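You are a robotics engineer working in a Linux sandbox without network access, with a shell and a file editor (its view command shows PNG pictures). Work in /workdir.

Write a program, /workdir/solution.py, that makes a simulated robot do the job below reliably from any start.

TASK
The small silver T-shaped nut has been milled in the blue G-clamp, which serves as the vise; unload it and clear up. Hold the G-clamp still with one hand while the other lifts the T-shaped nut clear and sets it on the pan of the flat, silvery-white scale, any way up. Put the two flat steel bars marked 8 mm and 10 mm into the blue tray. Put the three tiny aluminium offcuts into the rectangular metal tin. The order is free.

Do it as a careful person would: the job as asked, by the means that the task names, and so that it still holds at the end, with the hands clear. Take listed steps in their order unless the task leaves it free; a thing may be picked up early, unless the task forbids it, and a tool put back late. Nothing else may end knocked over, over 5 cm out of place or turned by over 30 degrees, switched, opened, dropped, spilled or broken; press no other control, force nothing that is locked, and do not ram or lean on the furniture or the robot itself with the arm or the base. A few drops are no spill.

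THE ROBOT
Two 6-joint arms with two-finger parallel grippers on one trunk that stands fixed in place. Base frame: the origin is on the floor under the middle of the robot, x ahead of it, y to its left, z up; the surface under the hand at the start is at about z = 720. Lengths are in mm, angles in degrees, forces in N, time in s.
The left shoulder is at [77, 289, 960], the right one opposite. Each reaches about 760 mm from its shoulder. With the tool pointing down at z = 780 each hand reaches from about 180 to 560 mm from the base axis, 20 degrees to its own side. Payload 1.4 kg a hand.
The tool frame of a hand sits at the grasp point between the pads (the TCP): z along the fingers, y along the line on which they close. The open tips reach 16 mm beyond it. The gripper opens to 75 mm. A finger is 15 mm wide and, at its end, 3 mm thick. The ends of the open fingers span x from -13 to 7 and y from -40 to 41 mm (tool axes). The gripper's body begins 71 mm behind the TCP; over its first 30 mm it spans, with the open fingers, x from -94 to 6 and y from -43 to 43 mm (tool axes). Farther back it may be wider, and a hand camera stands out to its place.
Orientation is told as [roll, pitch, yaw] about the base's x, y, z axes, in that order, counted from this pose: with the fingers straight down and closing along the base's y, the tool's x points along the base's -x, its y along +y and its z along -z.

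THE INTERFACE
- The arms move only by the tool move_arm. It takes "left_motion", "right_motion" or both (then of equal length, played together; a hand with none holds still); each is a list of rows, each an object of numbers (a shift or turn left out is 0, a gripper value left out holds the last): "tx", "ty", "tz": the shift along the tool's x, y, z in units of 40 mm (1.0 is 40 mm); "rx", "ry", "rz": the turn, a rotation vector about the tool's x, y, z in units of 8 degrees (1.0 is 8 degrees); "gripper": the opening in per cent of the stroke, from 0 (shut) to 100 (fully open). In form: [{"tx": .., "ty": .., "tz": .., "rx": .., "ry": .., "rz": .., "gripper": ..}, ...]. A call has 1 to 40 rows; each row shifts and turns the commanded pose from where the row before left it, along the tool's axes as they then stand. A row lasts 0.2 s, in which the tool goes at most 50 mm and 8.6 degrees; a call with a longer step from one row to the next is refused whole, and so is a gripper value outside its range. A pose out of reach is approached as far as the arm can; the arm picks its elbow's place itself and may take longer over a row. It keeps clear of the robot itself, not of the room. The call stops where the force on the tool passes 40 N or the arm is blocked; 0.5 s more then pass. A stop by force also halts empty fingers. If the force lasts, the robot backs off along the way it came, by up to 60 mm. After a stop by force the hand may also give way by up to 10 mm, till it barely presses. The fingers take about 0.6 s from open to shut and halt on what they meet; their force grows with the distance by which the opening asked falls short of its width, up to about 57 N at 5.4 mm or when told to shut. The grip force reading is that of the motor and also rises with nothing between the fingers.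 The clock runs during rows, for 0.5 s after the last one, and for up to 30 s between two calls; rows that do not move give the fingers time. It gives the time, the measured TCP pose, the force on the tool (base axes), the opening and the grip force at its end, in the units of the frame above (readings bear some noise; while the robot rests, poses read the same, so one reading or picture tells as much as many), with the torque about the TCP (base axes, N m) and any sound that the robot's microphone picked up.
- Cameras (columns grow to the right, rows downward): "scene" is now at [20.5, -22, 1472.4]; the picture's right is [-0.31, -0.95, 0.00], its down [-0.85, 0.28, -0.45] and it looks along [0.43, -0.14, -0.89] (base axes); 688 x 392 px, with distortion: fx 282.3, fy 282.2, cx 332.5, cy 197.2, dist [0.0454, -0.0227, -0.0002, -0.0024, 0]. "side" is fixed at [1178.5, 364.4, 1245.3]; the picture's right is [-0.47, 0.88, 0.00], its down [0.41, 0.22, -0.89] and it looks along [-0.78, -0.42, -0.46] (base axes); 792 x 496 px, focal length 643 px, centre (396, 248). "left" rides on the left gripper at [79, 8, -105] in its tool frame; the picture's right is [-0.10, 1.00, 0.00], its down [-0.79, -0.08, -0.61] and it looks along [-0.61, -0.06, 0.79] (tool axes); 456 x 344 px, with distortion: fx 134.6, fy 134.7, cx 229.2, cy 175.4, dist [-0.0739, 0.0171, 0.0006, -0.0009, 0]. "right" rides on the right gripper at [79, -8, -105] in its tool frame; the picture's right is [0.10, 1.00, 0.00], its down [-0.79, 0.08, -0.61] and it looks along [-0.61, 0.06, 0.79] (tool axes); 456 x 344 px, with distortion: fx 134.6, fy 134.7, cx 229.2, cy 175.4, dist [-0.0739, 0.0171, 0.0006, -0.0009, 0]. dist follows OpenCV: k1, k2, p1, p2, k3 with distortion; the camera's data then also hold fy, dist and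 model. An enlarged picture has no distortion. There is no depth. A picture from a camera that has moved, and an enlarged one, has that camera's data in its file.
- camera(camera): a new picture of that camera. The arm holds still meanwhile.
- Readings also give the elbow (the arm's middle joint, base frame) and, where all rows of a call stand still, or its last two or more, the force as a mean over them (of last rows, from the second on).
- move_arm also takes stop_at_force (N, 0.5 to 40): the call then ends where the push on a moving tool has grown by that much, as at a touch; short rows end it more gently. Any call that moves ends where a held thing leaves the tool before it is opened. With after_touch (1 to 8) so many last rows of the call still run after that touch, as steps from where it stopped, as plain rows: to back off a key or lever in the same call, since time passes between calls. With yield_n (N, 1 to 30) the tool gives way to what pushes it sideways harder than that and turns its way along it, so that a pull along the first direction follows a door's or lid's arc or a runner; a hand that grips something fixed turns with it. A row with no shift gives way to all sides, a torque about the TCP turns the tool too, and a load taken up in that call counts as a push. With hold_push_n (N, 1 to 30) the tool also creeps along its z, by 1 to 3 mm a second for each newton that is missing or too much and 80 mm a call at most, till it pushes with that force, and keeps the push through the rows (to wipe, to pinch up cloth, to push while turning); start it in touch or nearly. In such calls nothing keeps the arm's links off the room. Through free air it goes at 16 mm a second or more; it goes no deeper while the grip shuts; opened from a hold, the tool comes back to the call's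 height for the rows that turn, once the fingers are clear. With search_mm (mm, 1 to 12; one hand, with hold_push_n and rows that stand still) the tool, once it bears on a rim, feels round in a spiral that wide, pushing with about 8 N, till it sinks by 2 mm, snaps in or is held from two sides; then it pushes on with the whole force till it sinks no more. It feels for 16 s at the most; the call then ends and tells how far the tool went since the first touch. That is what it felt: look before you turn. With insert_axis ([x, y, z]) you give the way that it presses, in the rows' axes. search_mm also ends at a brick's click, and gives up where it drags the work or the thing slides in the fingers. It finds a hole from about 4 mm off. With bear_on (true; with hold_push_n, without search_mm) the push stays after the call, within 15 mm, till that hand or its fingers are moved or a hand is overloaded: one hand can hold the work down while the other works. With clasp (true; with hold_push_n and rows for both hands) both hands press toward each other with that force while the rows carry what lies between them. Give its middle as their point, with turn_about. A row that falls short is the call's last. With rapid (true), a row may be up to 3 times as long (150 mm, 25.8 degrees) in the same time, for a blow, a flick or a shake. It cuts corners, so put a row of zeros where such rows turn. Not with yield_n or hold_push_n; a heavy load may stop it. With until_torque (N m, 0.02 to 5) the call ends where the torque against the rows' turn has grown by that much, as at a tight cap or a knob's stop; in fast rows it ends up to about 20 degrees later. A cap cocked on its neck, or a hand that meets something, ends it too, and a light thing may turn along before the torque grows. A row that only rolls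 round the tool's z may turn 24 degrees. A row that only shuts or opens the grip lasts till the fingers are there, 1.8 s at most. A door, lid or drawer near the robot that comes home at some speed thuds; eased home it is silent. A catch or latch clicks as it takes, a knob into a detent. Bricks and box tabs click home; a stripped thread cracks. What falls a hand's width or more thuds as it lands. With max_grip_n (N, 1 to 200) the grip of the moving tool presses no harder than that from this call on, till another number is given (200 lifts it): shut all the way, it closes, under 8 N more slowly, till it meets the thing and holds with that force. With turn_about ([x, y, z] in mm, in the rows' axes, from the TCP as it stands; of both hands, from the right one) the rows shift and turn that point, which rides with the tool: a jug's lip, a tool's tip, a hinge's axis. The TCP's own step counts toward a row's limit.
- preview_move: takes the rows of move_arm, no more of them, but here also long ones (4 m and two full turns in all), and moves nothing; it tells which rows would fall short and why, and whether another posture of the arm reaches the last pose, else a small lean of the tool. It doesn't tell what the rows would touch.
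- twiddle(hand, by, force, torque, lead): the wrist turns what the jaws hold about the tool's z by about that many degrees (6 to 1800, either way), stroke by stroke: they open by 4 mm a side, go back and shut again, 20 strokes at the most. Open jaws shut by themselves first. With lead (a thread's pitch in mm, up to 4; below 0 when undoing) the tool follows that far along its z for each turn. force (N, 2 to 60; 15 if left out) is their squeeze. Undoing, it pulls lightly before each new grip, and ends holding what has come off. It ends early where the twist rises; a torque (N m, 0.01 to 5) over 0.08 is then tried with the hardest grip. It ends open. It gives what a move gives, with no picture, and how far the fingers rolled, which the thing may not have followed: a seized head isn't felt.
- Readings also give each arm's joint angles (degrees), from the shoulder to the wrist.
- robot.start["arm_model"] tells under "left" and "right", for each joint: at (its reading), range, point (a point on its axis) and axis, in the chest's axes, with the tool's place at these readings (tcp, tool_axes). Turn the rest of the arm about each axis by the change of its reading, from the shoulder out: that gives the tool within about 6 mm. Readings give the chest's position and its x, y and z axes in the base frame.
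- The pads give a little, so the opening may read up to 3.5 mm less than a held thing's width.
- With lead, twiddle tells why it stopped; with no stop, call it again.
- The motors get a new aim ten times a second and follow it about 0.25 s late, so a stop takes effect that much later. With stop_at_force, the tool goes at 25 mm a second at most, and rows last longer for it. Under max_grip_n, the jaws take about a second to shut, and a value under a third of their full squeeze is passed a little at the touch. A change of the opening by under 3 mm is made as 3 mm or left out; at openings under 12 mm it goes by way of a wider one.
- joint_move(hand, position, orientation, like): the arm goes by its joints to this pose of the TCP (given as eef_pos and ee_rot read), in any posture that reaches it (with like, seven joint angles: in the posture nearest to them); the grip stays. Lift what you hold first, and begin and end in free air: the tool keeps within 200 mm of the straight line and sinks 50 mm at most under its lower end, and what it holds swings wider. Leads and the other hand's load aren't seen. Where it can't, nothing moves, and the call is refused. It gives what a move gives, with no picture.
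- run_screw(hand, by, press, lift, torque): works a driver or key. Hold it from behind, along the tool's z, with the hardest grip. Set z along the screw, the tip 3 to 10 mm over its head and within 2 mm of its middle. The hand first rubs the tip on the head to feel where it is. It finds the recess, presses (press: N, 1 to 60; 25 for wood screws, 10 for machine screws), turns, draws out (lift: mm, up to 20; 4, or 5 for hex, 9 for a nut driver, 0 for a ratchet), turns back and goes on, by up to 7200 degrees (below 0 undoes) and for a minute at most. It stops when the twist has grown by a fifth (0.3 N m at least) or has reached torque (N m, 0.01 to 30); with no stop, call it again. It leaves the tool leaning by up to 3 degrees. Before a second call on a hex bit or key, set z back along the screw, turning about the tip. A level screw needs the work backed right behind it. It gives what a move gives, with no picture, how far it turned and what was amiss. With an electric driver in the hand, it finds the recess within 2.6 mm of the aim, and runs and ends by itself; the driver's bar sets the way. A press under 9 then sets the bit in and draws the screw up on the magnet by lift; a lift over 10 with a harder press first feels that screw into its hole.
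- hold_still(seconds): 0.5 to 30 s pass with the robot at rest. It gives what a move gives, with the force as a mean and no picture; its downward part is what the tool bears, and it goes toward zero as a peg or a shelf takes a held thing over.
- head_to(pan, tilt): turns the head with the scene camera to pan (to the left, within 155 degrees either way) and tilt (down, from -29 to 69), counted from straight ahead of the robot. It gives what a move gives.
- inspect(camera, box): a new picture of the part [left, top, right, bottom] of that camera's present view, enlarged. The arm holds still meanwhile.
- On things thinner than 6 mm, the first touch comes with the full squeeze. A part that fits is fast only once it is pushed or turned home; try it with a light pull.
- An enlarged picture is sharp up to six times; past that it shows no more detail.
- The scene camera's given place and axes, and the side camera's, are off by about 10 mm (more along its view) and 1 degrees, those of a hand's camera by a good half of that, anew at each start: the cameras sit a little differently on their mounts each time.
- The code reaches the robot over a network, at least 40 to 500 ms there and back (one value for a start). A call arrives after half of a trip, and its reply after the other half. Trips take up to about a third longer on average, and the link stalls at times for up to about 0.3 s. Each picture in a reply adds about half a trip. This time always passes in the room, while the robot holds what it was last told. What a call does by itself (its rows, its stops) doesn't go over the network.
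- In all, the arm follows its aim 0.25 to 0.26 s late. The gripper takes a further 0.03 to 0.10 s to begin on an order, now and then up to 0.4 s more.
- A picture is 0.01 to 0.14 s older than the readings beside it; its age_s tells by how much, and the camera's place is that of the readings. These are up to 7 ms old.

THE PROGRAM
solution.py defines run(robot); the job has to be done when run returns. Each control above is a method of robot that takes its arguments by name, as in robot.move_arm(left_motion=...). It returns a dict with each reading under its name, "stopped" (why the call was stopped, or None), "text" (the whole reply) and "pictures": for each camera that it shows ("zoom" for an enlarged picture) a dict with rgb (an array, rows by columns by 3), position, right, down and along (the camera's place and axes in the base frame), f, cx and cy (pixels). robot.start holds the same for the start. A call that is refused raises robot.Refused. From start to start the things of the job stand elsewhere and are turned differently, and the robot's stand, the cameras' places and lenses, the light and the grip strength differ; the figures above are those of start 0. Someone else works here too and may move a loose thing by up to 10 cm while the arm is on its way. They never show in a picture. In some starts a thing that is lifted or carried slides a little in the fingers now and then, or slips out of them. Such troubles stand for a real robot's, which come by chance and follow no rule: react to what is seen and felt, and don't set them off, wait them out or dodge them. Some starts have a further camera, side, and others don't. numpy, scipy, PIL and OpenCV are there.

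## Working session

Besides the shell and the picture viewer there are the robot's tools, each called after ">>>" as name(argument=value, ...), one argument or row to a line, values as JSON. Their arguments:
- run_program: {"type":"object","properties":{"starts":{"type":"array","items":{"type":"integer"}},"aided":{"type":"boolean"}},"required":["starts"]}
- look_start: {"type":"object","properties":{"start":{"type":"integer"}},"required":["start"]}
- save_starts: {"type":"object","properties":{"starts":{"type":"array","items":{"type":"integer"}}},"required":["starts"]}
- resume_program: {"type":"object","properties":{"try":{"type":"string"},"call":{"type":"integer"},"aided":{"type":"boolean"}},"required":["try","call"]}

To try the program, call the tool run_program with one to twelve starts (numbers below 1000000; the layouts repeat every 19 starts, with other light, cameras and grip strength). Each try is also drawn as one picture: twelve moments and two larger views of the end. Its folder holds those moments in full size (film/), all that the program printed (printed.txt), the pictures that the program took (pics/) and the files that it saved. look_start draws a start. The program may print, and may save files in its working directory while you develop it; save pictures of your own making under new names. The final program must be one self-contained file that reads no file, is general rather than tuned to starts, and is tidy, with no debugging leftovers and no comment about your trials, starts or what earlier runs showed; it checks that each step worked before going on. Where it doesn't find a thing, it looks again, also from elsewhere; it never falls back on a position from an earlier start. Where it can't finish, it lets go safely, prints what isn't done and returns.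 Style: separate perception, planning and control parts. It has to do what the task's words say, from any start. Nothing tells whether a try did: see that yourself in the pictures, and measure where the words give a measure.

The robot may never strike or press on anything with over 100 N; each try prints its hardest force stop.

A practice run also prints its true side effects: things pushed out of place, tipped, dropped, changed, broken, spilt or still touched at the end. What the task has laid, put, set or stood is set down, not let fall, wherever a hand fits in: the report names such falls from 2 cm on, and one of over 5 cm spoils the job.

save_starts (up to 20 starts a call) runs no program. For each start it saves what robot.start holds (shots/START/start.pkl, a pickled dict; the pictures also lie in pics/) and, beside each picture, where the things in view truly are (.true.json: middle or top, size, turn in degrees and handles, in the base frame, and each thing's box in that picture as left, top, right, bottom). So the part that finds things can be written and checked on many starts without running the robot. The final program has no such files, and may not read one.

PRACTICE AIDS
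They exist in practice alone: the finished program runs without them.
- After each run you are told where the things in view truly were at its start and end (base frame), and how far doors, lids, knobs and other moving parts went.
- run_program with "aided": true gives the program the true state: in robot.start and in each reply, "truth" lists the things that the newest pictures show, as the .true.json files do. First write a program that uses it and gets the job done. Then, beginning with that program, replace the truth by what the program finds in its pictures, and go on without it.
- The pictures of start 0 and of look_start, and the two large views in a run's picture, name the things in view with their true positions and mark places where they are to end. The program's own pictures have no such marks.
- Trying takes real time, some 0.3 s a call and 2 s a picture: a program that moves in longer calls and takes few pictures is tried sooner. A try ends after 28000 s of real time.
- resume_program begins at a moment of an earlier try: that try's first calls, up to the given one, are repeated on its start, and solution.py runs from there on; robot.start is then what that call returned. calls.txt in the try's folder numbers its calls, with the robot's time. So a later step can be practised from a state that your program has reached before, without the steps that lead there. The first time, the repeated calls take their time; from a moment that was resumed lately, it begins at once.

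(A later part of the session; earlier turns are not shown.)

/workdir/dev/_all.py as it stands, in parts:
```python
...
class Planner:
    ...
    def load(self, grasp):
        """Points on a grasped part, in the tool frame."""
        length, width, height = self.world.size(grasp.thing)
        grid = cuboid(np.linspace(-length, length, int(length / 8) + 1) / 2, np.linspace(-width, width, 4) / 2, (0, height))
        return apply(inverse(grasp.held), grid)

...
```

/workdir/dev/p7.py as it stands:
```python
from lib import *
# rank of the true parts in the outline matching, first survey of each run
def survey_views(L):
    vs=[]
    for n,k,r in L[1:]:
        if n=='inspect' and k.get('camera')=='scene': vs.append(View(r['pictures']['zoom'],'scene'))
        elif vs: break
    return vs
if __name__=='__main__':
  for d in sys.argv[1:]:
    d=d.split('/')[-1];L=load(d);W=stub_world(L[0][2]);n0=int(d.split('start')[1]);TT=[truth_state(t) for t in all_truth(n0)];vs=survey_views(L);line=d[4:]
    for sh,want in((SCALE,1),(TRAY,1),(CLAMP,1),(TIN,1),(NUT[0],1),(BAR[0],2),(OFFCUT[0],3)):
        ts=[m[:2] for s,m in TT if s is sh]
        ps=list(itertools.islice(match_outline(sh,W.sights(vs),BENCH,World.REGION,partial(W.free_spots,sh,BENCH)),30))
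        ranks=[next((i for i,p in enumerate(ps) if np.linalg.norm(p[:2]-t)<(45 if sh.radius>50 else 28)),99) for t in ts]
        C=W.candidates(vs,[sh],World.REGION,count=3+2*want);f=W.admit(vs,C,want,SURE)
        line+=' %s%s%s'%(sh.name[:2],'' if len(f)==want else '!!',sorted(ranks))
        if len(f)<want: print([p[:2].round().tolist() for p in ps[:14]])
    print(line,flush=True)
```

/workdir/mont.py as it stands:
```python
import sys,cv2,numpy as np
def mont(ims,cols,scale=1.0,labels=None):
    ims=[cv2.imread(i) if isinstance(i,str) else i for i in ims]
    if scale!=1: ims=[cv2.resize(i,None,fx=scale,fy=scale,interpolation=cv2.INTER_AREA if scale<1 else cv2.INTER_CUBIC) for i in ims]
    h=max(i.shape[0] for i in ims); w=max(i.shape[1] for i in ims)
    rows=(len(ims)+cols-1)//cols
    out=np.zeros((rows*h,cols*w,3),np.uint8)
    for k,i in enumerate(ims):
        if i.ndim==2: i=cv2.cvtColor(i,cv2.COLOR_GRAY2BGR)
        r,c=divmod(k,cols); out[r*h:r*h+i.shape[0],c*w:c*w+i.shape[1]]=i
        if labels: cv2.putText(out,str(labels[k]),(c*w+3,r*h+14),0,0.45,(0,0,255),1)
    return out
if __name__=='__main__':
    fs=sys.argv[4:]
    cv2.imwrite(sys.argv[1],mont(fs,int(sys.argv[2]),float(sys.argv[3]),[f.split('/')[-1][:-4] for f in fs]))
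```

```bash
cd /workdir; cat src/g_job.py; cat dev/dbg.py dev/solution_dev.py
```

```text
class Hand:
    """An arm together with its error model: it moves to true poses, grips and takes pictures."""

    def __init__(self, arm, world, planner):
        self.arm, self.planner = arm, planner
        self.name, self.model = arm.hand, world.models[arm.hand]
        self.grasp, self.gripped_at, self.parked = None, None, False

    def tool(self):
        return self.model.tool(self.arm.reading)

    def travel(self, goal, opening=None):
        self.parked = False
        route = self.planner.route(self.name, self.tool(), goal, opening or self.arm.opening)
        self.arm.follow(self.model.reading(route), opening=opening, rest=2)

    def step(self, goal, stride=12.0):
        self.arm.follow([self.model.reading(goal)], stride)

    def rise(self):
        tool = self.tool()
        height = BENCH + TRAVEL_HEIGHT - lowest(tool, self.arm.opening)
        if height > 5:
            self.step(raised(tool, height), 15)

    def park(self):
        if not self.parked:
            self.travel(self.model.tool(self.arm.parking))
            self.arm.settle_parked()
            self.parked = True

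    def descend(self, goal, heights, leeway):
        """Sink to each height above a pose in turn, correcting for how the arm trails."""
        trim = np.zeros(3)
        for index, height in enumerate([*heights, heights[-1], heights[-1]]):
            self.step(pose(trim) @ raised(goal, height))
            lack = (raised(goal, height) - self.tool())[:3, 3]
            trim += 0.4 * np.clip(lack, -3, 3)
            if lack[2] < -leeway - 8 or (index >= len(heights) - 1 and (height > 0 or lack[2] > -2)):
                break
        if -lack[2] > leeway:
            raise Trouble(f"the {self.name} hand met something on its way down")

    def pinch(self, grasp):
        """Shut the fingers and make sure that something of about the right width is between them."""
        self.grasp, self.gripped_at = grasp, self.tool()
        self.arm.grip(0, LIGHT_GRIP if grasp.thing.shape is CLAMP else FULL_GRIP)
        if not min(grasp.width - 6, 10) < self.arm.opening < min(grasp.width + 9, grasp.opening - 4):
            self.release()
            raise Trouble(f"the {self.name} hand missed the {grasp.thing.shape.name}")
        self.grasp = grasp._replace(width=self.arm.opening)

    def carries(self):
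        return self.grasp is not None and self.grasp.thing.shape is not CLAMP and self.arm.opening > 6

    def lower(self, goal):
        """Set the carried part down; one that has slid in the fingers may touch a little early."""
        self.descend(goal, [45, 18, 7, 0], 14)
        if not self.carries():
            raise Trouble(f"the {self.grasp.thing.shape.name} slipped")
        self.release()

    def release(self):
        if self.grasp:
            opening, self.grasp = max(self.arm.opening, self.grasp.width) + 2 * RELEASE_SPARE + 2, None
            self.arm.grip(opening)

    def look(self, point, zooms, other):
        """Take pictures round a point, with both hands and what they carry masked out."""
        camera = inverse(self.tool() @ self.model.eye())
        views = [self.arm.picture(apply(camera, point), zoom) for zoom in zooms]
        for view in views:
            view.block([apply(camera, hull) for hand in (self, other) for hull in hand.hulls()])
        return views

    def hulls(self):
        pieces = Gripper.hulls(self.arm.opening)
        if self.carries():
            load = self.planner.load(self.grasp)
            pieces.append(load.mean(0) + 1.25 * (load - load.mean(0)))
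        return [] if self.parked else [apply(self.tool(), piece) for piece in pieces]


# ======================================================================================
# The job
# ======================================================================================

class Scout:
    """Looks round with the head's and the hands' cameras to keep the world up to date."""

    PANS = (0, 9, -9)
    # Turn, lean and distance of the hand for looks at one place from different sides.
    ANGLES = ((0.0, 0.1, 220), (0.7, 0.4, 270), (-0.7, 0.25, 320))
    GRID = cuboid((330, 500, 670), np.arange(-600, 601, 240), (BENCH,))

    def __init__(self, robot, hands, world, planner):
        self.head, self.hands, self.world, self.planner = Head(robot), hands, world, planner
        self.roots = np.array([hand.arm.kinematics.root for hand in hands.values()])
        self.pans = itertools.cycle(self.PANS)
        self.leads, self.measured, self.calibrated = {}, set(), set()

    def other(self, hand):
        return self.hands[other_hand(hand.name)]

    def survey(self, wanted):
        """Build the world anew from the head's pictures, and note doubtful sightings as leads."""
        for hand in self.hands.values():
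            self.measure_fingertips(hand)
            hand.park()
        views = self.head.pictures(next(self.pans), self.roots)
        self.world.forget()
        for shape, count in wanted.items():
            candidates = self.world.candidates(views, [shape], World.REGION, count=3 + 2 * count) if count else []
            self.world.admit(views, candidates, count, SURE)
            self.leads[shape.name] = [np.append(trial.place[:2], BENCH) for trial in candidates if trial.likeness > FAINT
                                      and self.world.free_spots(shape, BENCH, trial.place[None, :2])]
        self.world.map_clutter(views)

    def measure_fingertips(self, hand):
        if hand.name not in self.measured:
            if hand.arm.opening < Gripper.STROKE - 1:
                hand.arm.grip(Gripper.STROKE)
            if self.world.calibrate_mount(hand.arm.picture(apply(inverse(hand.arm.mount), 10 * Z), 3.0)):
                self.measured.add(hand.name)

    def calibrate(self):
        """Learn each arm's errors by looking at the large parts from three postures."""
        large = [self.world.frame(thing)[:3, 3] for thing in self.world.things if thing.shape.radius > 50]
        if len(large) < 2:
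            raise Trouble("too little was found on the bench")
        for hand in reversed(self.hands.values()):
            if hand.name not in self.calibrated:
                self.other(hand).park()
                arm = hand.arm.kinematics
                first, second = sorted(large, key=lambda point: np.linalg.norm(point - arm.root))[:2]
                for point, turn, lean in (((first + second) / 2, 0, 0.1), (first, -0.9, 0.3), (np.mean(large, 0), 0.5, 0.7)):
                    hand.travel(self.planner.viewpoint(hand.name, point, turn * arm.side, lean, 280, 0.3))
                    self.measure_fingertips(hand)
                    self.world.observe(hand.look(point, [1.6, 2.6], self.other(hand)))
                self.calibrated.add(hand.name)

    def confirm(self, hand, thing, point, zooms):
        """Correct the world with a close look, and make sure that a part and its neighbours have not moved."""
        views = hand.look(point, zooms, self.other(hand))
        fit = self.world.observe(views)
        for seen, support in fit.support.items():
            if support < 0.4 and fit.extent[seen] > 10 and seen in self.world.things:
                if seen is thing or (seen.level == BENCH and self.world.shows_elsewhere(views, seen)):
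                    raise Trouble(f"the {seen.shape.name} is not where it was")

    def look_for(self, hand, shapes, point, reach, least, angles):
        """Look at a place from one side after another until a part is found there."""
        for angle in angles:
            hand.travel(self.planner.viewpoint(hand.name, point, *angle))
            views = hand.look(point, [1.6, 3.0], self.other(hand))
            self.world.observe(views)
            thing = self.world.find_near(views, shapes, point, reach, least)
            if thing:
                return thing
        return None

    def search(self, shapes, last_seen=None):
        """Look for a part where it was last, where the head saw something like it, in the holders and then all over."""
        holders = [self.world.frame(holder)[:3, 3] for holder in self.world.holders()]
        visits = [(last_seen, self.ANGLES)] * (last_seen is not None)
        visits += [(point, self.ANGLES[:1]) for point in self.leads[shapes[0].name][:3] + holders + list(self.GRID)]
        for point, angles in visits:
            distances = np.linalg.norm((self.roots - point)[:, :2], axis=1)
            if distances.min() < 730:
                hand = self.hands[HANDS[distances.argmin()]]
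                self.other(hand).park()
                thing = self.look_for(hand, shapes, point, 140, LIKELY, angles)
                if thing:
                    return thing
        print(f"No {shapes[0].name} was found.")
        return None


class Job:
    """Puts the parts away one by one, and starts again from a fresh survey after any trouble."""

    ROUNDS = 14

    def __init__(self, robot):
        reply = robot.hold_still(seconds=0.5)
        arms = {name: Arm(robot, name, reply) for name in HANDS}
        self.world = World(arms)
        self.planner = Planner(self.world)
        self.hands = {name: Hand(arm, self.world, self.planner) for name, arm in arms.items()}
        self.scout = Scout(robot, self.hands, self.world, self.planner)
        self.setbacks = (Trouble, robot.Refused, ValueError, IndexError)
        self.stowed = {goal: [] for goal in GOALS}
        self.last_seen, self.failures = {}, Counter()

    def run(self):
        for _ in range(self.ROUNDS):
            self.attempt(self.work)
            self.make_safe()
            if not any(self.lacking(goal) and self.failures[goal] < 7 for goal in GOALS):
                break
        for goal in GOALS:
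            name, holder = goal.shapes[0].name, goal.holder.name
            print(f"NOT DONE: {self.lacking(goal)} x {name} to the {holder}." if self.lacking(goal)
                  else f"Done: {goal.count} x {name} to the {holder}.")

    def attempt(self, action, *arguments):
        try:
            action(*arguments)
            return True
        except self.setbacks as trouble:
            print(f"Setback: {trouble}.")
            return False

    def lacking(self, goal):
        return goal.count - len(self.stowed[goal])

    def make_safe(self):
        """Put back what is carried, let go of everything, and bring both hands clear."""
        for hand in self.hands.values():
            if hand.carries() and not any(self.attempt(self.put_back, hand) for _ in range(2)):
                print(f"The {hand.name} hand could not set its load down.")
        for _ in range(3):
            if all([self.attempt(self.withdraw, hand) for hand in sorted(self.hands.values(), key=self.height)[::-1]]):
                break

    @staticmethod
    def height(hand):
        return hand.tool()[2, 3]

    @staticmethod
    def put_back(hand):
        if hand.carries():
            hand.travel(raised(hand.gripped_at, TRAVEL_HEIGHT))
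            hand.lower(hand.gripped_at)

    @staticmethod
    def withdraw(hand):
        hand.release()
        hand.park()

    def work(self):
        wanted = dict.fromkeys((SCALE, TRAY, CLAMP, TIN), 1)
        self.scout.survey(wanted | {goal.shapes[0]: self.lacking(goal) for goal in GOALS[::-1]})
        self.scout.calibrate()
        for shape in wanted:
            if not self.world.all(shape):
                self.scout.search([shape])
        for goal in GOALS:
            self.restock(goal)
        for goal in sorted(GOALS, key=lambda goal: self.failures[goal] // 3):
            while self.lacking(goal) and self.failures[goal] < 7:
                self.failures[goal] += 1
                if not self.put_one_away(goal):
                    self.failures[goal] += 2
                    break
                self.failures[goal] -= 1

    def restock(self, goal):
        """Enter the parts that have been put away at their places in the holder."""
        self.world.things = [thing for thing in self.world.things if not thing.stowed or thing.shape not in goal.shapes]
        for holder, (shape, local) in itertools.product(self.world.all(goal.holder), self.stowed[goal]):
            self.world.stow(shape, holder, local)

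    def put_one_away(self, goal):
        holder = self.world.first(goal.holder)
        loose = [thing for thing in self.world.all(goal.shapes[0]) if not thing.stowed]
        if holder and not loose:
            loose = list(filter(None, [self.scout.search(goal.shapes, self.last_seen.get(goal))]))
        for thing in loose if holder else []:
            if self.world.lies_in(thing, holder):
                self.note_stowed(thing, holder, goal)
                return True
            plan = self.plan(thing, holder, goal)
            if plan:
                self.carry_out(plan, goal)
                return True
            print(f"No way was found to take the {thing.shape.name} to the {holder.shape.name}.")
        return False

    def plan(self, thing, holder, goal):
        """The nut is moved while the clamp is held, unless it is out of the clamp already."""
        if thing.shape not in NUT:
            return self.planner.plan(thing, holder, goal)
        clamp = self.world.first(CLAMP)
        plan = clamp and self.planner.plan(thing, holder, goal, clamp)
        if clamp and not plan and clamp.outside(self.world.belief.mean, self.world.frame(thing)[:3, 3]) > 0:
            return self.planner.plan(thing, holder, goal)
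        return plan

    def carry_out(self, plan, goal):
        hand, thing = self.hands[plan.grasp.hand], plan.grasp.thing
        helper = self.scout.other(hand)
        if plan.hold:
            hand.park()
            self.take(helper, plan.hold)
            self.world.belief.loosen(plan.hold.thing.slot[:3], [3, 3, 0.05])
            self.world.belief.loosen(thing.slot[:3], [1.5, 1.5, 0.03])
        else:
            helper.park()
        try:
            self.take(hand, plan.grasp)
            self.world.things.remove(thing)
            hand.rise()
            if plan.hold and self.planner.arm_gap(helper.name, helper.tool()[None], plan.hold.opening,
                                                  self.planner.onward(plan), plan.grasp.opening).min() < 20:
                self.withdraw(helper)
            holder = self.deliver(hand, plan.drop, goal)
            self.check_stowed(hand, plan.grasp, holder, goal)
        finally:
            self.last_seen[goal] = np.append(apply(hand.tool(), 12 * Z)[:2], BENCH)
        del self.last_seen[goal]
        if plan.hold:
            hand.park()
            self.withdraw(helper)

    def take(self, hand, grasp):
        """Come down on a part with two looks on the way, and grip it."""
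        thing, tool = grasp.thing, partial(self.planner.tool, grasp)
        point = apply(tool(), 12 * Z)
        hand.travel(self.planner.standoff(hand.name, tool(), thing), grasp.opening)
        self.scout.confirm(hand, thing, point, [1.7, 3.4])
        hand.descend(tool(), [16 + (CLAMP if thing.shape in NUT else thing.shape).size[2]], 15)
        self.scout.confirm(hand, thing, point, [2.2])
        hand.descend(tool(), [16, 7, 0], 7)
        hand.pinch(grasp)

    def deliver(self, hand, drop, goal):
        """Carry a part to its holder and set it down; after trouble, find the holder again and plan anew."""
        holder = drop.thing
        for _ in range(3):
            if drop.cost < BARRED and self.attempt(self.set_down, hand, drop):
                return holder
            if not hand.carries():
                raise Trouble(f"the {goal.shapes[0].name} was lost on the way")
            hand.rise()
            self.withdraw(self.scout.other(hand))
            holder = self.find_again(hand, holder, goal)
            drop = self.planner.drop(hand.grasp, holder, goal)
        raise Trouble(f"the {goal.shapes[0].name} could not be set down")

    def set_down(self, hand, drop):
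        tool = partial(self.planner.tool, drop)
        hand.travel(raised(tool(), TRAVEL_HEIGHT))
        self.scout.confirm(hand, drop.thing, apply(tool(), self.planner.load(hand.grasp).mean(0)), [1.5])
        hand.lower(tool())

    def find_again(self, hand, holder, goal):
        self.world.things.remove(holder)
        self.restock(goal)
        holder = self.scout.look_for(hand, [holder.shape], self.world.frame(holder)[:3, 3], 130, LIKELY, Scout.ANGLES[::-1])
        if not holder:
            raise Trouble(f"the {goal.holder.name} is not to be seen")
        self.restock(goal)
        return holder

    def check_stowed(self, hand, grasp, holder, goal):
        """Draw back from a part that has been set down, and see that it lies in its holder."""
        frame = hand.tool() @ inverse(grasp.held)
        expected = self.world.stow(grasp.thing.shape, holder, inverse(self.world.frame(holder)) @ frame)
        standoff = self.planner.standoff(hand.name, hand.tool(), expected)
        self.world.things.remove(expected)
        hand.step(standoff, 15)
        views = hand.look(frame[:3, 3], [1.7, 3.4], self.scout.other(hand))
        self.world.observe(views)
        trial = self.world.try_thing(views, expected.shape, place_of(frame), expected.level)
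        thing = next(iter(self.world.admit(views, [trial], 1, 0.4)), None)
        thing = thing or self.scout.look_for(hand, goal.shapes, frame[:3, 3], 35, 0.4, Scout.ANGLES[:2])
        if not thing or not self.world.lies_in(thing, holder):
            raise Trouble(f"the {expected.shape.name} was not seen in the {holder.shape.name}")
        self.note_stowed(thing, holder, goal)

    def note_stowed(self, thing, holder, goal):
        thing.stowed = True
        self.stowed[goal].append((thing.shape, inverse(self.world.frame(holder)) @ self.world.frame(thing)))


def run(robot):
    Job(robot).run()
"""Development wrapper: logs calls, draws overlays, compares with truth."""
from lib import *
import lib, traceback, builtins
G=lib.__dict__
S=dict(t=0,truth={},n=0,job=None)
def log(*a):
    with open('dbg.txt','a') as f: builtins.print('[%d %.0fs]'%(S['n'],S['t']),*a,file=f)
def slim(r):
    r=dict(r)
    if r.get('pictures'): r['pictures']={c:dict(p,rgb=cv2.imencode('.png',p['rgb'])[1] if 0 else None) for c,p in r['pictures'].items()}
    return r
class Rec2:
    def __init__(s,robot):
        s.r=robot;s.start=robot.start;s.Refused=robot.Refused;s.log=[('start',{},robot.start)];s.note(robot.start)
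    def note(s,r):
        S['t']=r.get('time_s',S['t']);S['last']=r
        if r.get('truth'):
            T=r['truth'];S['truth']=T
    def __getattr__(s,n):
        def f(**k):
            try: r=getattr(s.r,n)(**k)
            except s.Refused as e:
                log('REFUSED',n,e);raise
            S['n']+=1;s.note(r);s.log.append((n,k,slim(r)))
            if r.get('stopped'): log('STOPPED',n,r['stopped'])
            for line in r['text'].split('\n'):
                if any(w in line.lower() for w in ('sound','heard','microphone','left the','fell','short')): log('TEXT',n,line[:200])
            return r
        return f
def truths():
    T=S['truth'];out=[]
    if isinstance(T,dict): T=[t for v in T.values() for t in (v if isinstance(v,list) else [v])]
    for t in T:
        if isinstance(t,dict) and t.get('name') in SH and 'centre' in t: out.append(t)
    return out
def err(W,th):
    f=W.frame(th);c=[t for t in truths() if SH[t['name']].name==th.shape.name]
    if not c: return ''
    t=min(c,key=lambda t:np.linalg.norm(np.array(t['centre'][:2])-f[:2,3]));_,m=truth_state(t);d=W.belief.mean[th.slot]-m
    if np.hypot(*d[:2])>120: return ''
    per=np.pi/2 if th.shape in OFFCUT else th.shape.period
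    return '(%.1f %.1f %.0f°)'%(d[0],d[1],degrees((d[2]+per/2)%per-per/2))
def wrapm(cls,name,before=None,after=None):
    old=getattr(cls,name)
    def new(s,*a,**k):
        if before: before(s,*a,**k)
        r=old(s,*a,**k)
        if after: after(s,r,*a,**k)
        return r
    setattr(cls,name,new)
def ob(W,fit,views,*a,**k):
    cv2.imwrite('ob_%03d.jpg'%S['n'],mont([overlay(v,W.things,W.belief.mean,W.locate,1.5) if W.things else v.rgb for v in views],3),[1,85])
    log('observe',views[0].camera,' '.join('%s %.2f/%d%s'%(t.shape.name,fit.support[t],fit.extent[t],err(W,t)) for t in fit.support if fit.extent[t]>3))
wrapm(World,'observe',after=ob)
def rest(t):
    return ''.join('#%d'%g.index(t.shape) for g in (OFFCUT,NUT) if t.shape in g and g.index(t.shape))+('' if t.level==BENCH else '@%d'%(t.level-BENCH))
def ad(W,r,views,cands,wanted,least):
    if cands: log('admit',views[0].camera,cands[0].thing.shape.name,'want',wanted,'cands',' '.join('%.2f%s'%(c.likeness,rest(c.thing)) for c in cands[:wanted+3]),'->',' '.join('%s%s%s'%(W.belief.mean[t.slot[:2]].round(),rest(t),err(W,t)) for t in r))
    if views[0].camera!='scene': cv2.imwrite('ad_%03d.jpg'%S['n'],mont([overlay(v,W.things,W.belief.mean,W.locate,1.5) if W.things else v.rgb for v in views],3),[1,85])
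wrapm(World,'admit',after=ad)
wrapm(World,'calibrate_mount',after=lambda W,r,v:log('tips',v.camera,r))
wrapm(World,'shows_elsewhere',after=lambda W,r,v,t:log('elsewhere',t.shape.name,r))
wrapm(Hand,'park',before=lambda H:H.parked or log(' park',H.name))
def gr(A,r,o,*a,**k): log('grip',A.hand,'%.0f -> %.1f'%(o,A.opening),'force',S['last'].get(A.hand+'_grasp_force'))
wrapm(Arm,'grip',after=gr)
def st(H,r,goal,*a,**k):
    T=H.tool();log('  step',H.name,'to',goal[:3,3].round(1),'err',(T[:3,3]-goal[:3,3]).round(1),'ang %.1f'%degrees(apart(T,goal)[1]),'open %.1f'%H.arm.opening)
wrapm(Hand,'step',after=st)
def tv(H,r,goal,*a,**k):
    T=H.tool();log(' travel',H.name,'to',goal[:3,3].round(1),'err',(T[:3,3]-goal[:3,3]).round(1),'open %.1f'%H.arm.opening)
wrapm(Hand,'travel',after=tv)
def desc(W,g):
    T=W.frame(g.thing)@g.local;K=W.models[g.hand].kinematics;y=g.local[:3,1];sk=degrees(wrap(4*np.arctan2(y[1],y[0]))/4)
    return '%s %s c%.1f l%d r%d s%d m%d o%d w%d'%(g.thing.shape.name,g.hand,g.cost,degrees(g.lean),degrees(g.roll),sk,degrees(K.margin(T)),g.opening,g.width)
wrapm(Job,'take',before=lambda J,h,g,*a,**k:log('TAKE',desc(J.world,g)))
wrapm(Job,'set_down',before=lambda J,h,d,*a,**k:log('SET',d.thing.shape.name,'c%.1f'%d.cost,(d.local@inverse(h.grasp.held))[:3,3].round()))
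def att(J,action,*a):
    try:
        action(*a);return True
    except J.setbacks as e:
        pr('Setback: %s.'%e)
        if not isinstance(e,Trouble): log(traceback.format_exc())
        return False
Job.attempt=att
def pr(*a): log('PRINT',*a);builtins.print(*a)
G['print']=pr
def main(robot,keep=True):
    R=Rec2(robot);t0=time.time()
    try: G['run'](R)
    except BaseException:
        log(traceback.format_exc());builtins.print(traceback.format_exc()[-900:])
    import resource;log('END cpu %.0f real %.0f mem %d'%(time.process_time(),time.time()-t0,resource.getrusage(0).ru_maxrss/1000))
    if keep: pickle.dump(R.log,open('log.pkl','wb'))
import sys
sys.path.insert(0, '/workdir/dev')
import dbg


def run(robot):
    dbg.main(robot)
```

```bash
cd /workdir; cat dev/ds.py; cat dev/rp.py; cat dev/lib.py; ls -la dev/*.pkl; tail -n 2 dev/o1.txt; tail -n 2 dev/o2.txt
```

```text
from rp import *
from p7 import survey_views
def feats(W,views,thing,mean):
    shape=thing.shape;near=[o for o in W.things if o is not thing and W.gap(thing,o,mean)<40];out=[]
    for view in views:
        tr=Trace(view,[thing]+near,W.things+[thing],mean,W.locate);own=tr.owner==0
        if not own.any(): continue
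        f=tr.measure(mean,0)[2];px=tr.pixels(mean)
        _,idx=view.tree.query(view.keys(px,tr.tangent))
        un=tr.unexplained(mean);depth=thing.outside(mean,cast(view,W.locate(mean,view),view.points[un],thing.level+mean[thing.slot[5]]))
        k=depth<12
        top=tr.local[0][:,2]>shape.size[2]*.45
        out.append(dict(f=f[own],share=tr.share[own],axis=tr.axis[own],top=top,line=tr.line[own],st=view.strengths[idx][own],depth=depth[k],sst=view.strengths[un][k],
            length=(tr.share*tr.blur)[own].sum()/shape.blur*shape.spacing,total=len(shape.edges.point)))
    return out
def record(W,vs,C,T,kind,tag,D):
    for c in C:
        if not c.fit: continue
        m=c.fit.mean;p=m[c.thing.slot[:2]]
        ts=[t for t in T if SH[t['name']].name==c.thing.shape.name]
        d=min([np.linalg.norm(p-t['centre'][:2]) for t in ts]+[999])
        dany=min([np.linalg.norm(p-t['centre'][:2]) for t in T if SH[t['name']].radius<50]+[999])
        size=len(W.belief.mean);keep=W.belief.mean,W.belief.covariance;W.belief.adopt(c.fit)
        D.append(dict(kind=kind,tag=tag,name=c.thing.shape.name,rest=[g.index(c.thing.shape) for g in (NUT,BAR,OFFCUT) if c.thing.shape in g][0],level=c.thing.level,old=c.likeness,d=d,dany=dany,p=p,size=m[c.thing.slot[3:6]],v=feats(W,W.showing(vs,c.thing),c.thing,m)))
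        W.belief.mean,W.belief.covariance=keep
if __name__=='__main__':
  D=[]
  for run in sys.argv[2:]:
    run=run.split('/')[-1];L=load(run);n0=int(run.split('start')[1]);t0=time.time()
    W=big_world(L,n0);vs=survey_views(L);T=all_truth(n0)
    W.belief.adopt(W.fit(vs,W.things))
    for sh in (NUT[0],BAR[0],OFFCUT[0]): record(W,vs,W.candidates(vs,[sh],World.REGION,count=12),T,'head',run,D)
    count=0
    for i,h,ps,last in looks(L):
        if i<10: W.calibrate_mount(View(ps[0],h));continue
        vs=masked(W,h,ps,last);W.observe(vs)
        T=truth_at(L,i)
        if len(ps)<2 or not T: continue
        count+=1
        if count%2 and '2010' not in run: continue
        cam=W.locate(W.belief.mean,vs[1]);pt=cast(vs[1],cam,vs[1].size[None]/2,BENCH)[0]
        for shapes in (NUT,BAR,OFFCUT):
            record(W,vs,W.candidates(vs,shapes[:2],pt+np.array([[-110],[110]]),[BENCH,BENCH+4,BENCH+18],count=3),T,'hand','%s:%d'%(run,i),D)
    print(run,len(D),'%.0fs'%(time.time()-t0),flush=True);pickle.dump(D,open(sys.argv[1],'wb'))
from lib import *
def looks(L):
    """(index, hand, views, readings) of every look with a hand's camera, hands masked."""
    out=[];last={h:(read_pose(L[0][2],h),75.) for h in HANDS};i=1;T=L[0][2].get('truth')
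    while i<len(L):
        n,k,r=L[i]
        if 'left_eef_pos' in r: last={h:(read_pose(r,h),r[h+'_opening']) for h in HANDS}
        if n=='inspect' and k['camera'] in HANDS:
            ps=[]
            while i<len(L) and L[i][0]=='inspect' and L[i][1]['camera']==k['camera']: ps.append(L[i][2]['pictures']['zoom']);i+=1
            out.append((i-1,k['camera'],ps,dict(last)))
        else: i+=1
    return out
def truth_at(L,i):
    """latest true record of each thing up to call i (matched by name and nearness)"""
    return [t for t in (L[i][2].get('truth') or []) if t['name'] in SH]
def masked(W,h,ps,last):
    vs=[View(p,h) for p in ps];cam=inverse(W.locate(W.belief.mean,vs[0]))
    for v in vs: v.block([apply(cam,apply(W.models[g].tool(last[g][0]),pc)) for g in HANDS for pc in Gripper.hulls(last[g][1])])
    return vs
def big_world(L,n0):
    W=stub_world(L[0][2])
    for t in all_truth(n0):
        s,m=truth_state(t)
        if s.radius>50: W.things.append(Thing(s,W.belief.add(m,[1,1,.01,.5,.5,.5])))
    W.clutter=cKDTree(np.array([[0,0.]]));return W
def calibrated(run,upto):
    L=load(run);n0=int(run.split('start')[1]);W=big_world(L,n0)
    for i,h,ps,last in looks(L):
        if i<10: W.calibrate_mount(View(ps[0],h));continue
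        if i>upto: break
        if i<48 or i>upto-25:
            vs=masked(W,h,ps,last);W.observe(vs)
    return L,W,vs
def parts_of(W,views,thing,mean):
    shape=thing.shape;out=[]
    for view in views:
        trace=Trace(view,[thing],W.things+[thing],mean,W.locate)
        if not len(trace.owner): continue
        f=np.bincount(trace.axis,trace.measure(mean,0)[2],3);s=np.bincount(trace.axis,trace.share,3)
        depth=thing.outside(mean,cast(view,W.locate(mean,view),view.points[trace.unexplained(mean)],thing.level+mean[thing.slot[5]]))
        out.append('found %s of %s stray %d len %d'%(f.round(),s.round(),np.count_nonzero((depth<6)&(depth>-shape.blank)),(trace.share*trace.blur).sum()/shape.blur*shape.spacing))
    return out
def crop(W,v,thing,mean,r=60,s=3):
    u=v.pixels(apply(inverse(W.locate(mean,v)),thing.frame(mean)[:3,3]+6*Z)).astype(int);u=np.clip(u,0,v.size-1)
    e=View.__new__(View);e.__dict__=dict(v.__dict__);e.rgb=edgeim(v)[...,::-1]
    ims=[overlay(v,[thing],mean,W.locate,s,W.things+[thing]),cv2.resize(edgeim(v),None,fx=s,fy=s,interpolation=cv2.INTER_NEAREST)]
    return np.vstack([np.pad(im,((r*s,r*s),(r*s,r*s),(0,0)))[u[1]*s:(u[1]+2*r)*s,u[0]*s:(u[0]+2*r)*s] for im in ims])
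if __name__=='__main__':
    run,upto=sys.argv[1],int(sys.argv[2]);L,W,vs=calibrated(run,upto);pt=np.array([float(x) for x in sys.argv[3:5]]);shapes={'o':OFFCUT,'n':NUT,'b':BAR}[sys.argv[5]]
    C=W.candidates(vs,shapes,pt+np.array([[-60],[60]]),[BENCH,BENCH+4,BENCH+18])
    for c in C[:4]: print(round(c.likeness,2),shapes.index(c.thing.shape),c.thing.level,c.place,c.fit.mean[c.thing.slot],parts_of(W,vs,c.thing,c.fit.mean))
    cv2.imwrite('v/a.png',np.hstack([crop(W,v,c.thing,c.fit.mean) for c in C[:2] for v in vs]))
import sys,glob,pickle,time,os
sys.path.insert(0,'/workdir')
from mont import mont
_src=''.join(open(f).read() for f in sorted(glob.glob('/workdir/src/*.py')))

if not os.path.exists('/workdir/dev/_all.py') or open('/workdir/dev/_all.py').read()!=_src: open('/workdir/dev/_all.py','w').write(_src)
exec(compile(_src,'/workdir/dev/_all.py','exec'))
np.set_printoptions(precision=2,suppress=True,linewidth=190)
def load(run):
    L=pickle.load(open(f'/workdir/runs/{run}/log.pkl','rb'));files=sorted(f for f in glob.glob(f'/workdir/runs/{run}/pics/*.png') if not f.split('/')[-1].startswith('000'))
    files=iter(files)
    for i,(n,k,r) in enumerate(L):
        for c,p in (r.get('pictures') or {}).items():
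            if i and p['rgb'] is None: p['rgb']=cv2.imread(next(files))[...,::-1].copy()
    return L
def edgeim(v):
    im=v.rgb[...,::-1].copy();p=np.round(v.points).astype(int);im[p[:,1],p[:,0]]=(0,0,255);return im
SH={'g clamp':CLAMP,'t-slot nut':NUT[0],'steel parallel':BAR[0],'hardware tray':TRAY,'offcut tin':TIN,'aluminium offcut':OFFCUT[0],'parts scale':SCALE}
def truth_state(t):
    s=SH[t['name']];yaw=radians(t['yaw']);size=list(t['size'])
    if s is NUT[0] or (s is OFFCUT[0] and size[0]<size[1]): yaw+=np.pi/2;size[:2]=size[1::-1]
    return s,np.r_[t['centre'][:2],yaw,size]
def all_truth(start):
    import json
    th={}
    for f in glob.glob(f'/workdir/shots/{start%19}/pics/*.true.json'):
        for t in json.load(open(f))['things']:
            if t['name']=='parts scale pan':
                a=radians(t['yaw']);t=dict(name='parts scale',centre=list(np.round(np.array(t['top'])+18*np.array([np.sin(a),-np.cos(a),0]))[:2])+[729.],size=[170,220,18],yaw=t['yaw'])
            if t['name'] in SH: th[(t['name'],tuple(t['centre']))]=t
    if not any(k[0]=='parts scale' for k in th):
        c=[t for t in th.values() if t['name']=='g clamp'][0];a=radians(c['yaw']);th[1]=dict(name='parts scale',centre=list(np.array(c['centre'])+about(Z,a)@[-40,-350,0]),size=[170,220,18],yaw=c['yaw'])
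    return list(th.values())
def overlay(v,things,mean,locate,s=1,occ=None):
    im=cv2.resize(v.rgb[...,::-1],None,fx=s,fy=s,interpolation=cv2.INTER_CUBIC)
    tr=Trace(v,things,things if occ is None else occ,mean,locate)
    if len(tr.owner):
        _,_,f=tr.measure(mean,0)
        for u,k in zip(tr.pixels(mean),f): cv2.circle(im,tuple(np.round(((u+.5)*s-.5)*8).astype(int)),6,(0,255,0) if k>0 else (0,0,255),-1,cv2.LINE_AA,3)
    return im
class Rec:
    def __init__(s,robot):
        s.r=robot;s.start=robot.start;s.Refused=robot.Refused;s.log=[('start',{},robot.start)]
    def __getattr__(s,n):
        def f(**k):
            r=getattr(s.r,n)(**k);s.log.append((n,k,r));return r
        return f
    def save(s): pickle.dump(s.log,open('log.pkl','wb'))
def rpy(T): return [float(a) for a in Rotation.from_matrix(T[:3,:3]@DOWN).as_euler('xyz',degrees=True)]

class Stub:
    def __init__(s,st,h):
        s.kinematics=Kinematics(st['chest position'],h);s.mount=inverse(read_pose(st,h))@View(st['pictures'][h],h).given
def stub_world(st): return World({h:Stub(st,h) for h in HANDS})

def true_world(n):
    st=pickle.load(open(f'/workdir/shots/{n%19}/start.pkl','rb'));W=stub_world(st)
    for t in all_truth(n):
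        s,m=truth_state(t);W.things.append(Thing(s,W.belief.add(m,np.full(6,.1))))
    W.clutter=cKDTree(np.array([[0,0.]]));return W
-rw-r--r-- 1 agent agent 33738699 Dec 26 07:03 dev/cal0.pkl
-rw-r--r-- 1 agent agent 23166726 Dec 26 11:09 dev/ds1.pkl
-rw-r--r-- 1 agent agent 37083655 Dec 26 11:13 dev/ds2.pkl
-rw-r--r-- 1 agent agent    29471 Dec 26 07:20 dev/err0.pkl
-rw-r--r-- 1 agent agent    29471 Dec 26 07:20 dev/err16.pkl
-rw-r--r-- 1 agent agent    29471 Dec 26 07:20 dev/err8.pkl
019_start2009 2256 50s
019_start2011 2534 58s
019_start2012 3542 42s
019_start2013 3884 68s
```

```bash
cd /workdir; cat > dev/tn.py <<'E'
import pickle,numpy as np,collections
D=pickle.load(open('dev/ds1.pkl','rb'))+pickle.load(open('dev/ds2.pkl','rb'))
BL={'nut':1,'bar':8,'offcut':15}
for c in D:
    c['pos']=c['d']<(9 if c['kind']=='head' else 5)
    c['neg']=c['d']>22 if c['name']!='bar' else c['d']>30
def report(score,label=''):
    print('==',label)
    for kind in ('head','hand'):
        for name in ('nut','bar','offcut'):
            S=[c for c in D if c['kind']==kind and c['name']==name]
            P=collections.defaultdict(lambda:-9)
            for c in S:
                if c['pos']: k=(c['tag'],tuple(np.round(c['p']/14)));P[k]=max(P[k],score(c))
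            # merge close keys
            P=np.array(list(P.values()));N=np.array([score(c) for c in S if c['neg'] and c['dany']>22]);O=np.array([score(c) for c in S if c['neg'] and c['dany']<=22]+[-9])
            print('%s %-6s pos %3d pct(2,5,10,25,50) %s | neg %4d top %s | other-kind top %s'%(kind,name,len(P),np.percentile(P,[2,5,10,25,50]).round(2),len(N),np.sort(N)[::-1][[0,1,2,4,9,19]].round(2),np.sort(O)[::-1][:3].round(2)))
if __name__=='__main__':
    print(len(D));report(lambda c:c['old'],'old')
E
python3 dev/tn.py
```

```text
6418
== old
head nut    pos  17 pct(2,5,10,25,50) [0.73 0.74 0.74 0.77 0.78] | neg  164 top [0.46 0.41 0.38 0.36 0.33 0.29] | other-kind top [0.68 0.62 0.54]
head bar    pos  34 pct(2,5,10,25,50) [0.7  0.71 0.73 0.84 0.94] | neg  167 top [0.59 0.57 0.56 0.53 0.47 0.4 ] | other-kind top [-9]
head offcut pos  50 pct(2,5,10,25,50) [0.75 0.76 0.78 0.83 0.88] | neg  138 top [0.59 0.55 0.52 0.42 0.37 0.32] | other-kind top [0.33 0.33 0.32]
hand nut    pos  46 pct(2,5,10,25,50) [0.06 0.16 0.19 0.57 0.69] | neg 1499 top [0.65 0.6  0.6  0.53 0.48 0.41] | other-kind top [0.52 0.52 0.52]
hand bar    pos  84 pct(2,5,10,25,50) [0.21 0.54 0.61 0.75 0.81] | neg  948 top [0.72 0.7  0.68 0.64 0.56 0.47] | other-kind top [0.63 0.23 0.21]
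hand offcut pos 188 pct(2,5,10,25,50) [-0.09  0.24  0.41  0.58  0.7 ] | neg 1802 top [0.85 0.72 0.7  0.63 0.53 0.51] | other-kind top [0.94 0.87 0.8 ]
```

```bash
cd /workdir; cat > dev/tn2.py <<'E'
from tn import *
def line(c):
    f=np.zeros(3);s=np.zeros(3);stray=0;L=0;ink=0
    for v in c['v']:
        f+=np.bincount(v['axis'],v['f'],3);s+=np.bincount(v['axis'],v['share'],3);stray+=((v['depth']<6)&(v['depth']>-BL[c['name']])).sum();L+=v['length']
    return '%-22s %-6s r%d l%d old %.2f d %3.0f any %3.0f p %s size %s found %s of %s stray %d len %d'%(c['tag'],c['name'],c['rest'],c['level']-720,c['old'],c['d'],c['dany'],c['p'].round(),c['size'].round(),f.round(),s.round(),stray,L)
if __name__=='__main__':
  print('NEG')
  for c in sorted([c for c in D if c['kind']=='hand' and c['neg']],key=lambda c:-c['old'])[:32]: print(line(c))
  print('POS')
  best={}
  for c in D:
    if c['kind']=='hand' and c['pos']:
        k=[k for k in best if k[0]==c['tag'] and k[1]==c['name'] and np.hypot(k[2]-c['p'][0],k[3]-c['p'][1])<10]
        k=k[0] if k else (c['tag'],c['name'],*c['p'])
        if k not in best or best[k]['old']<c['old']: best[k]=c
  print(len(best))
  for c in sorted(best.values(),key=lambda c:c['old'])[:36]: print(line(c))
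E
python3 dev/tn2.py
```

```text
NEG
019_start2012:190      offcut r1 l0 old 0.94 d 336 any   1 p [ 502. -145.] size [25. 12. 20.] found [27.  7. 16.] of [27.  7. 18.] stray 6 len 155
019_start2004:44       offcut r1 l0 old 0.87 d 249 any   2 p [600.  18.] size [18. 12. 22.] found [ 8. 17.  7.] of [ 8. 17. 14.] stray 3 len 76
019_start2007:130      offcut r1 l0 old 0.85 d 558 any  26 p [664. 140.] size [26. 12. 23.] found [ 6. 11.  0.] of [ 6. 11.  3.] stray 1 len 51
019_start2009:178      offcut r1 l0 old 0.80 d 448 any   1 p [552. -75.] size [25. 12. 20.] found [27.  7. 15.] of [27.  7. 18.] stray 28 len 161
019_start2007:186      offcut r1 l0 old 0.73 d 396 any   7 p [568. 273.] size [18. 12. 22.] found [10. 14. 12.] of [11. 19. 24.] stray 1 len 171
019_start2011:44       offcut r1 l0 old 0.72 d 110 any   5 p [547. -76.] size [18. 12. 23.] found [ 9. 17. 11.] of [ 9. 19. 18.] stray 10 len 99
019_start2003:108      offcut r1 l0 old 0.72 d  91 any  91 p [574. 207.] size [21. 12. 21.] found [16.  6.  0.] of [16.  8.  2.] stray 11 len 90
019_start2010:301      bar    r0 l0 old 0.72 d 605 any 605 p [ 749. -682.] size [70. 35.  9.] found [56. 31.  2.] of [72. 48. 10.] stray 17 len 296
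019_start2010:306      offcut r1 l0 old 0.70 d 313 any  93 p [461.  -6.] size [23. 12. 21.] found [18.  8.  6.] of [20.  9.  6.] stray 29 len 138
019_start2006:44       offcut r1 l0 old 0.70 d  97 any   2 p [550. -65.] size [25. 12. 18.] found [ 9. 18.  6.] of [11. 19. 12.] stray 7 len 82
017_start12:86         bar    r0 l0 old 0.70 d 429 any  75 p [355. 551.] size [70. 35.  9.] found [47. 20.  0.] of [47. 23.  0.] stray 72 len 233
019_start2010:33       bar    r0 l0 old 0.68 d  59 any  59 p [ 515. -124.] size [70. 35.  9.] found [35.  4.  3.] of [39.  7.  5.] stray 8 len 96
019_start2010:306      offcut r0 l0 old 0.68 d 328 any 100 p [458. -23.] size [26. 20. 12.] found [17. 11.  0.] of [17. 12.  0.] stray 30 len 106
019_start2007:31       bar    r0 l0 old 0.67 d  45 any  45 p [649. 126.] size [70. 35. 11.] found [63.  4.  1.] of [82.  4.  5.] stray 4 len 192
019_start2010:306      nut    r0 l0 old 0.65 d  96 any  96 p [460. -14.] size [26. 22. 18.] found [24. 14. 18.] of [26. 22. 25.] stray 12 len 287
019_start2013:180      offcut r1 l0 old 0.64 d 396 any   5 p [ 502. -108.] size [24. 12. 21.] found [26.  9. 11.] of [27.  9. 18.] stray 47 len 175
019_start2011:84       bar    r0 l0 old 0.64 d 391 any  95 p [628. 153.] size [70. 35.  9.] found [36. 23.  0.] of [40. 23.  3.] stray 89 len 216
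019_start2011:84       offcut r1 l0 old 0.63 d  92 any  92 p [528. 118.] size [21. 12. 22.] found [16.  3.  0.] of [16.  5.  0.] stray 9 len 69
019_start2013:284      bar    r0 l0 old 0.63 d 175 any  17 p [458. -83.] size [70. 35.  9.] found [45. 18.  8.] of [67. 18.  8.] stray 77 len 335
019_start2007:130      offcut r1 l0 old 0.63 d 575 any  27 p [672. 125.] size [19. 12. 22.] found [14.  4.  2.] of [20.  5.  8.] stray 2 len 94
017_start15:30         offcut r0 l0 old 0.62 d 206 any  68 p [487. -75.] size [24. 17. 12.] found [11.  7.  0.] of [11.  9.  6.] stray 6 len 54
019_start2004:64       bar    r0 l0 old 0.62 d 359 any 108 p [573. 447.] size [70. 35.  9.] found [46. 22.  2.] of [65. 32. 10.] stray 68 len 369
017_start28:64         bar    r0 l0 old 0.61 d 214 any  88 p [572. 279.] size [70. 35.  8.] found [45. 24.  2.] of [63. 32. 10.] stray 82 len 360
019_start2003:108      nut    r1 l0 old 0.60 d 312 any  87 p [567. 213.] size [26. 18. 22.] found [13.  7.  0.] of [14.  9.  0.] stray 20 len 83
019_start2005:64       nut    r1 l0 old 0.60 d 527 any  99 p [382. 316.] size [26. 18. 22.] found [14.  7.  7.] of [17.  9.  8.] stray 26 len 122
019_start2005:126      offcut r0 l0 old 0.59 d 519 any  25 p [ 466. -312.] size [22. 21. 12.] found [17. 33.  7.] of [23. 41. 14.] stray 40 len 259
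019_start2010:382      bar    r0 l0 old 0.58 d 575 any 431 p [ 334. -717.] size [70. 34.  8.] found [96. 22.  2.] of [130.  29.   7.] stray 106 len 471
019_start2004:147      offcut r1 l0 old 0.58 d 342 any  86 p [511. -18.] size [20. 12. 21.] found [18. 12.  2.] of [31. 12.  8.] stray 6 len 185
019_start2010:146      bar    r0 l0 old 0.57 d 633 any 633 p [ 749. -683.] size [70. 35.  9.] found [50. 25.  3.] of [64. 44. 10.] stray 42 len 276
017_start12:187        offcut r1 l18 old 0.57 d 672 any  10 p [683.   2.] size [16. 12. 25.] found [16. 18. 15.] of [20. 25. 45.] stray 17 len 271
017_start12:46         offcut r1 l0 old 0.57 d 283 any   5 p [569. 278.] size [17. 12. 24.] found [11. 19. 20.] of [18. 21. 38.] stray 7 len 166
019_start2005:64       nut    r1 l0 old 0.56 d 366 any  96 p [341. 131.] size [26. 18. 22.] found [ 9.  4. 15.] of [12. 10. 15.] stray 3 len 128
POS
281
019_start2013:284      bar    r0 l4 old -0.21 d   4 any   4 p [ 342. -207.] size [70. 35.  9.] found [43. 15.  0.] of [59. 15.  8.] stray 307 len 284
019_start2005:104      offcut r0 l4 old 0.04 d   1 any   1 p [331. 263.] size [22. 20. 12.] found [23. 29.  6.] of [23. 32.  6.] stray 210 len 235
017_start12:46         bar    r0 l0 old 0.05 d   1 any   1 p [402. 123.] size [70. 35.  8.] found [22. 17.  3.] of [42. 33.  3.] stray 143 len 226
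019_start2013:284      nut    r0 l0 old 0.10 d   0 any   0 p [442. -88.] size [26. 22. 18.] found [24. 13.  6.] of [59. 22. 14.] stray 124 len 369
017_start28:163        nut    r1 l0 old 0.18 d   4 any   4 p [603.  21.] size [26. 18. 22.] found [32. 16. 26.] of [102.  42.  59.] stray 159 len 980
019_start2010:177      offcut r0 l4 old 0.20 d   2 any   2 p [345. 286.] size [26. 19. 12.] found [20. 16.  3.] of [27. 16.  3.] stray 89 len 150
019_start2013:310      nut    r0 l18 old 0.24 d   1 any   1 p [ 406. -432.] size [26. 22. 18.] found [36. 25. 15.] of [107.  63.  35.] stray 102 len 869
019_start2013:275      nut    r1 l0 old 0.25 d   0 any   0 p [442. -88.] size [26. 18. 22.] found [51. 24. 11.] of [115.  48.  29.] stray 138 len 690
019_start2013:226      bar    r0 l4 old 0.29 d   4 any   4 p [ 343. -207.] size [70. 35.  9.] found [45. 15.  0.] of [61. 17.  8.] stray 182 len 312
017_start13:93         offcut r0 l4 old 0.32 d   2 any   2 p [490. 115.] size [22. 19. 12.] found [27. 18.  8.] of [44. 31. 15.] stray 98 len 358
019_start2006:104      offcut r0 l4 old 0.34 d   3 any   3 p [447. 230.] size [26. 18. 12.] found [21. 30.  4.] of [21. 32.  4.] stray 136 len 222
017_start17:144        offcut r0 l4 old 0.43 d   0 any   0 p [394. 253.] size [26. 17. 12.] found [21. 16.  4.] of [27. 16.  4.] stray 62 len 154
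019_start2009:105      offcut r0 l4 old 0.43 d   1 any   1 p [504. 370.] size [26. 18. 12.] found [20. 29.  5.] of [20. 32.  5.] stray 118 len 238
017_start13:113        offcut r0 l4 old 0.47 d   1 any   1 p [451. 107.] size [22. 21. 12.] found [11. 15.  2.] of [13. 15.  2.] stray 46 len 107
019_start2008:111      offcut r0 l4 old 0.47 d   1 any   1 p [535. 130.] size [26. 18. 12.] found [34. 44. 16.] of [34. 47. 17.] stray 208 len 434
019_start2001:117      offcut r0 l4 old 0.49 d   2 any   2 p [450. 152.] size [22. 19. 12.] found [50. 30. 17.] of [52. 30. 17.] stray 196 len 404
019_start2010:135      nut    r0 l0 old 0.50 d   1 any   1 p [553.  12.] size [26. 22. 18.] found [37. 20.  9.] of [58. 33. 19.] stray 37 len 316
019_start2005:126      bar    r0 l0 old 0.52 d   2 any   2 p [ 474. -335.] size [70. 35.  9.] found [68. 35.  8.] of [84. 46. 10.] stray 189 len 466
019_start2004:104      offcut r0 l4 old 0.52 d   2 any   2 p [502. 406.] size [22. 20. 12.] found [25. 46. 15.] of [32. 48. 17.] stray 138 len 445
019_start2010:47       offcut r1 l0 old 0.53 d   4 any   4 p [664. 241.] size [22. 12. 24.] found [31. 18. 29.] of [54. 18. 34.] stray 63 len 501
017_start15:204        nut    r0 l0 old 0.53 d   2 any   2 p [543.  13.] size [26. 22. 18.] found [85. 32. 19.] of [110.  48.  31.] stray 143 len 869
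019_start2001:117      offcut r0 l4 old 0.54 d   1 any   1 p [413. 124.] size [26. 17. 12.] found [50. 32. 15.] of [54. 32. 17.] stray 184 len 469
017_start28:44         bar    r0 l0 old 0.54 d   0 any   0 p [432. 117.] size [70. 35. 10.] found [82. 57.  7.] of [137.  65.  19.] stray 141 len 593
019_start2012:165      bar    r0 l0 old 0.54 d   2 any   2 p [275. -75.] size [70. 35.  9.] found [84. 68.  5.] of [107.  82.   8.] stray 343 len 862
019_start2008:38       offcut r0 l0 old 0.55 d   1 any   1 p [513.  -9.] size [25. 19. 12.] found [21. 17.  9.] of [26. 39.  9.] stray 0 len 178
019_start2010:135      offcut r0 l0 old 0.55 d   2 any   2 p [553. 128.] size [22. 19. 12.] found [26. 21. 13.] of [45. 41. 15.] stray 0 len 328
019_start2004:104      offcut r0 l4 old 0.56 d   2 any   2 p [504. 325.] size [26. 17. 12.] found [20. 16.  6.] of [27. 16.  7.] stray 42 len 181
017_start17:124        offcut r0 l4 old 0.56 d   2 any   2 p [399. 218.] size [23. 20. 12.] found [22. 18.  7.] of [27. 21.  8.] stray 0 len 110
019_start2009:44       nut    r0 l0 old 0.57 d   0 any   0 p [552. -76.] size [26. 22. 18.] found [20. 26. 14.] of [35. 36. 17.] stray 13 len 180
019_start2010:200      nut    r0 l0 old 0.57 d   2 any   2 p [554.  13.] size [26. 22. 18.] found [58. 22. 12.] of [65. 27. 12.] stray 104 len 367
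017_start15:106        offcut r0 l4 old 0.57 d   2 any   2 p [384. 360.] size [23. 19. 12.] found [42. 16. 10.] of [45. 16. 12.] stray 94 len 266
019_start2007:163      bar    r0 l0 old 0.58 d   2 any   2 p [689. 144.] size [70. 35.  9.] found [103.  28.   8.] of [142.  28.   8.] stray 278 len 846
017_start13:113        offcut r0 l4 old 0.58 d   2 any   2 p [539. 125.] size [27. 18. 12.] found [35. 39. 13.] of [35. 46. 17.] stray 124 len 431
017_start12:40         offcut r0 l0 old 0.58 d   2 any   2 p [294. 344.] size [25. 18. 12.] found [34. 48.  2.] of [34. 48.  2.] stray 91 len 216
017_start15:126        bar    r0 l4 old 0.58 d   1 any   1 p [ 379. -140.] size [70. 35. 10.] found [104.  58.  11.] of [104.  82.  13.] stray 311 len 868
019_start2010:431      offcut r0 l4 old 0.58 d   2 any   2 p [371. 322.] size [23. 20. 12.] found [41. 31.  7.] of [50. 31.  7.] stray 89 len 312
```

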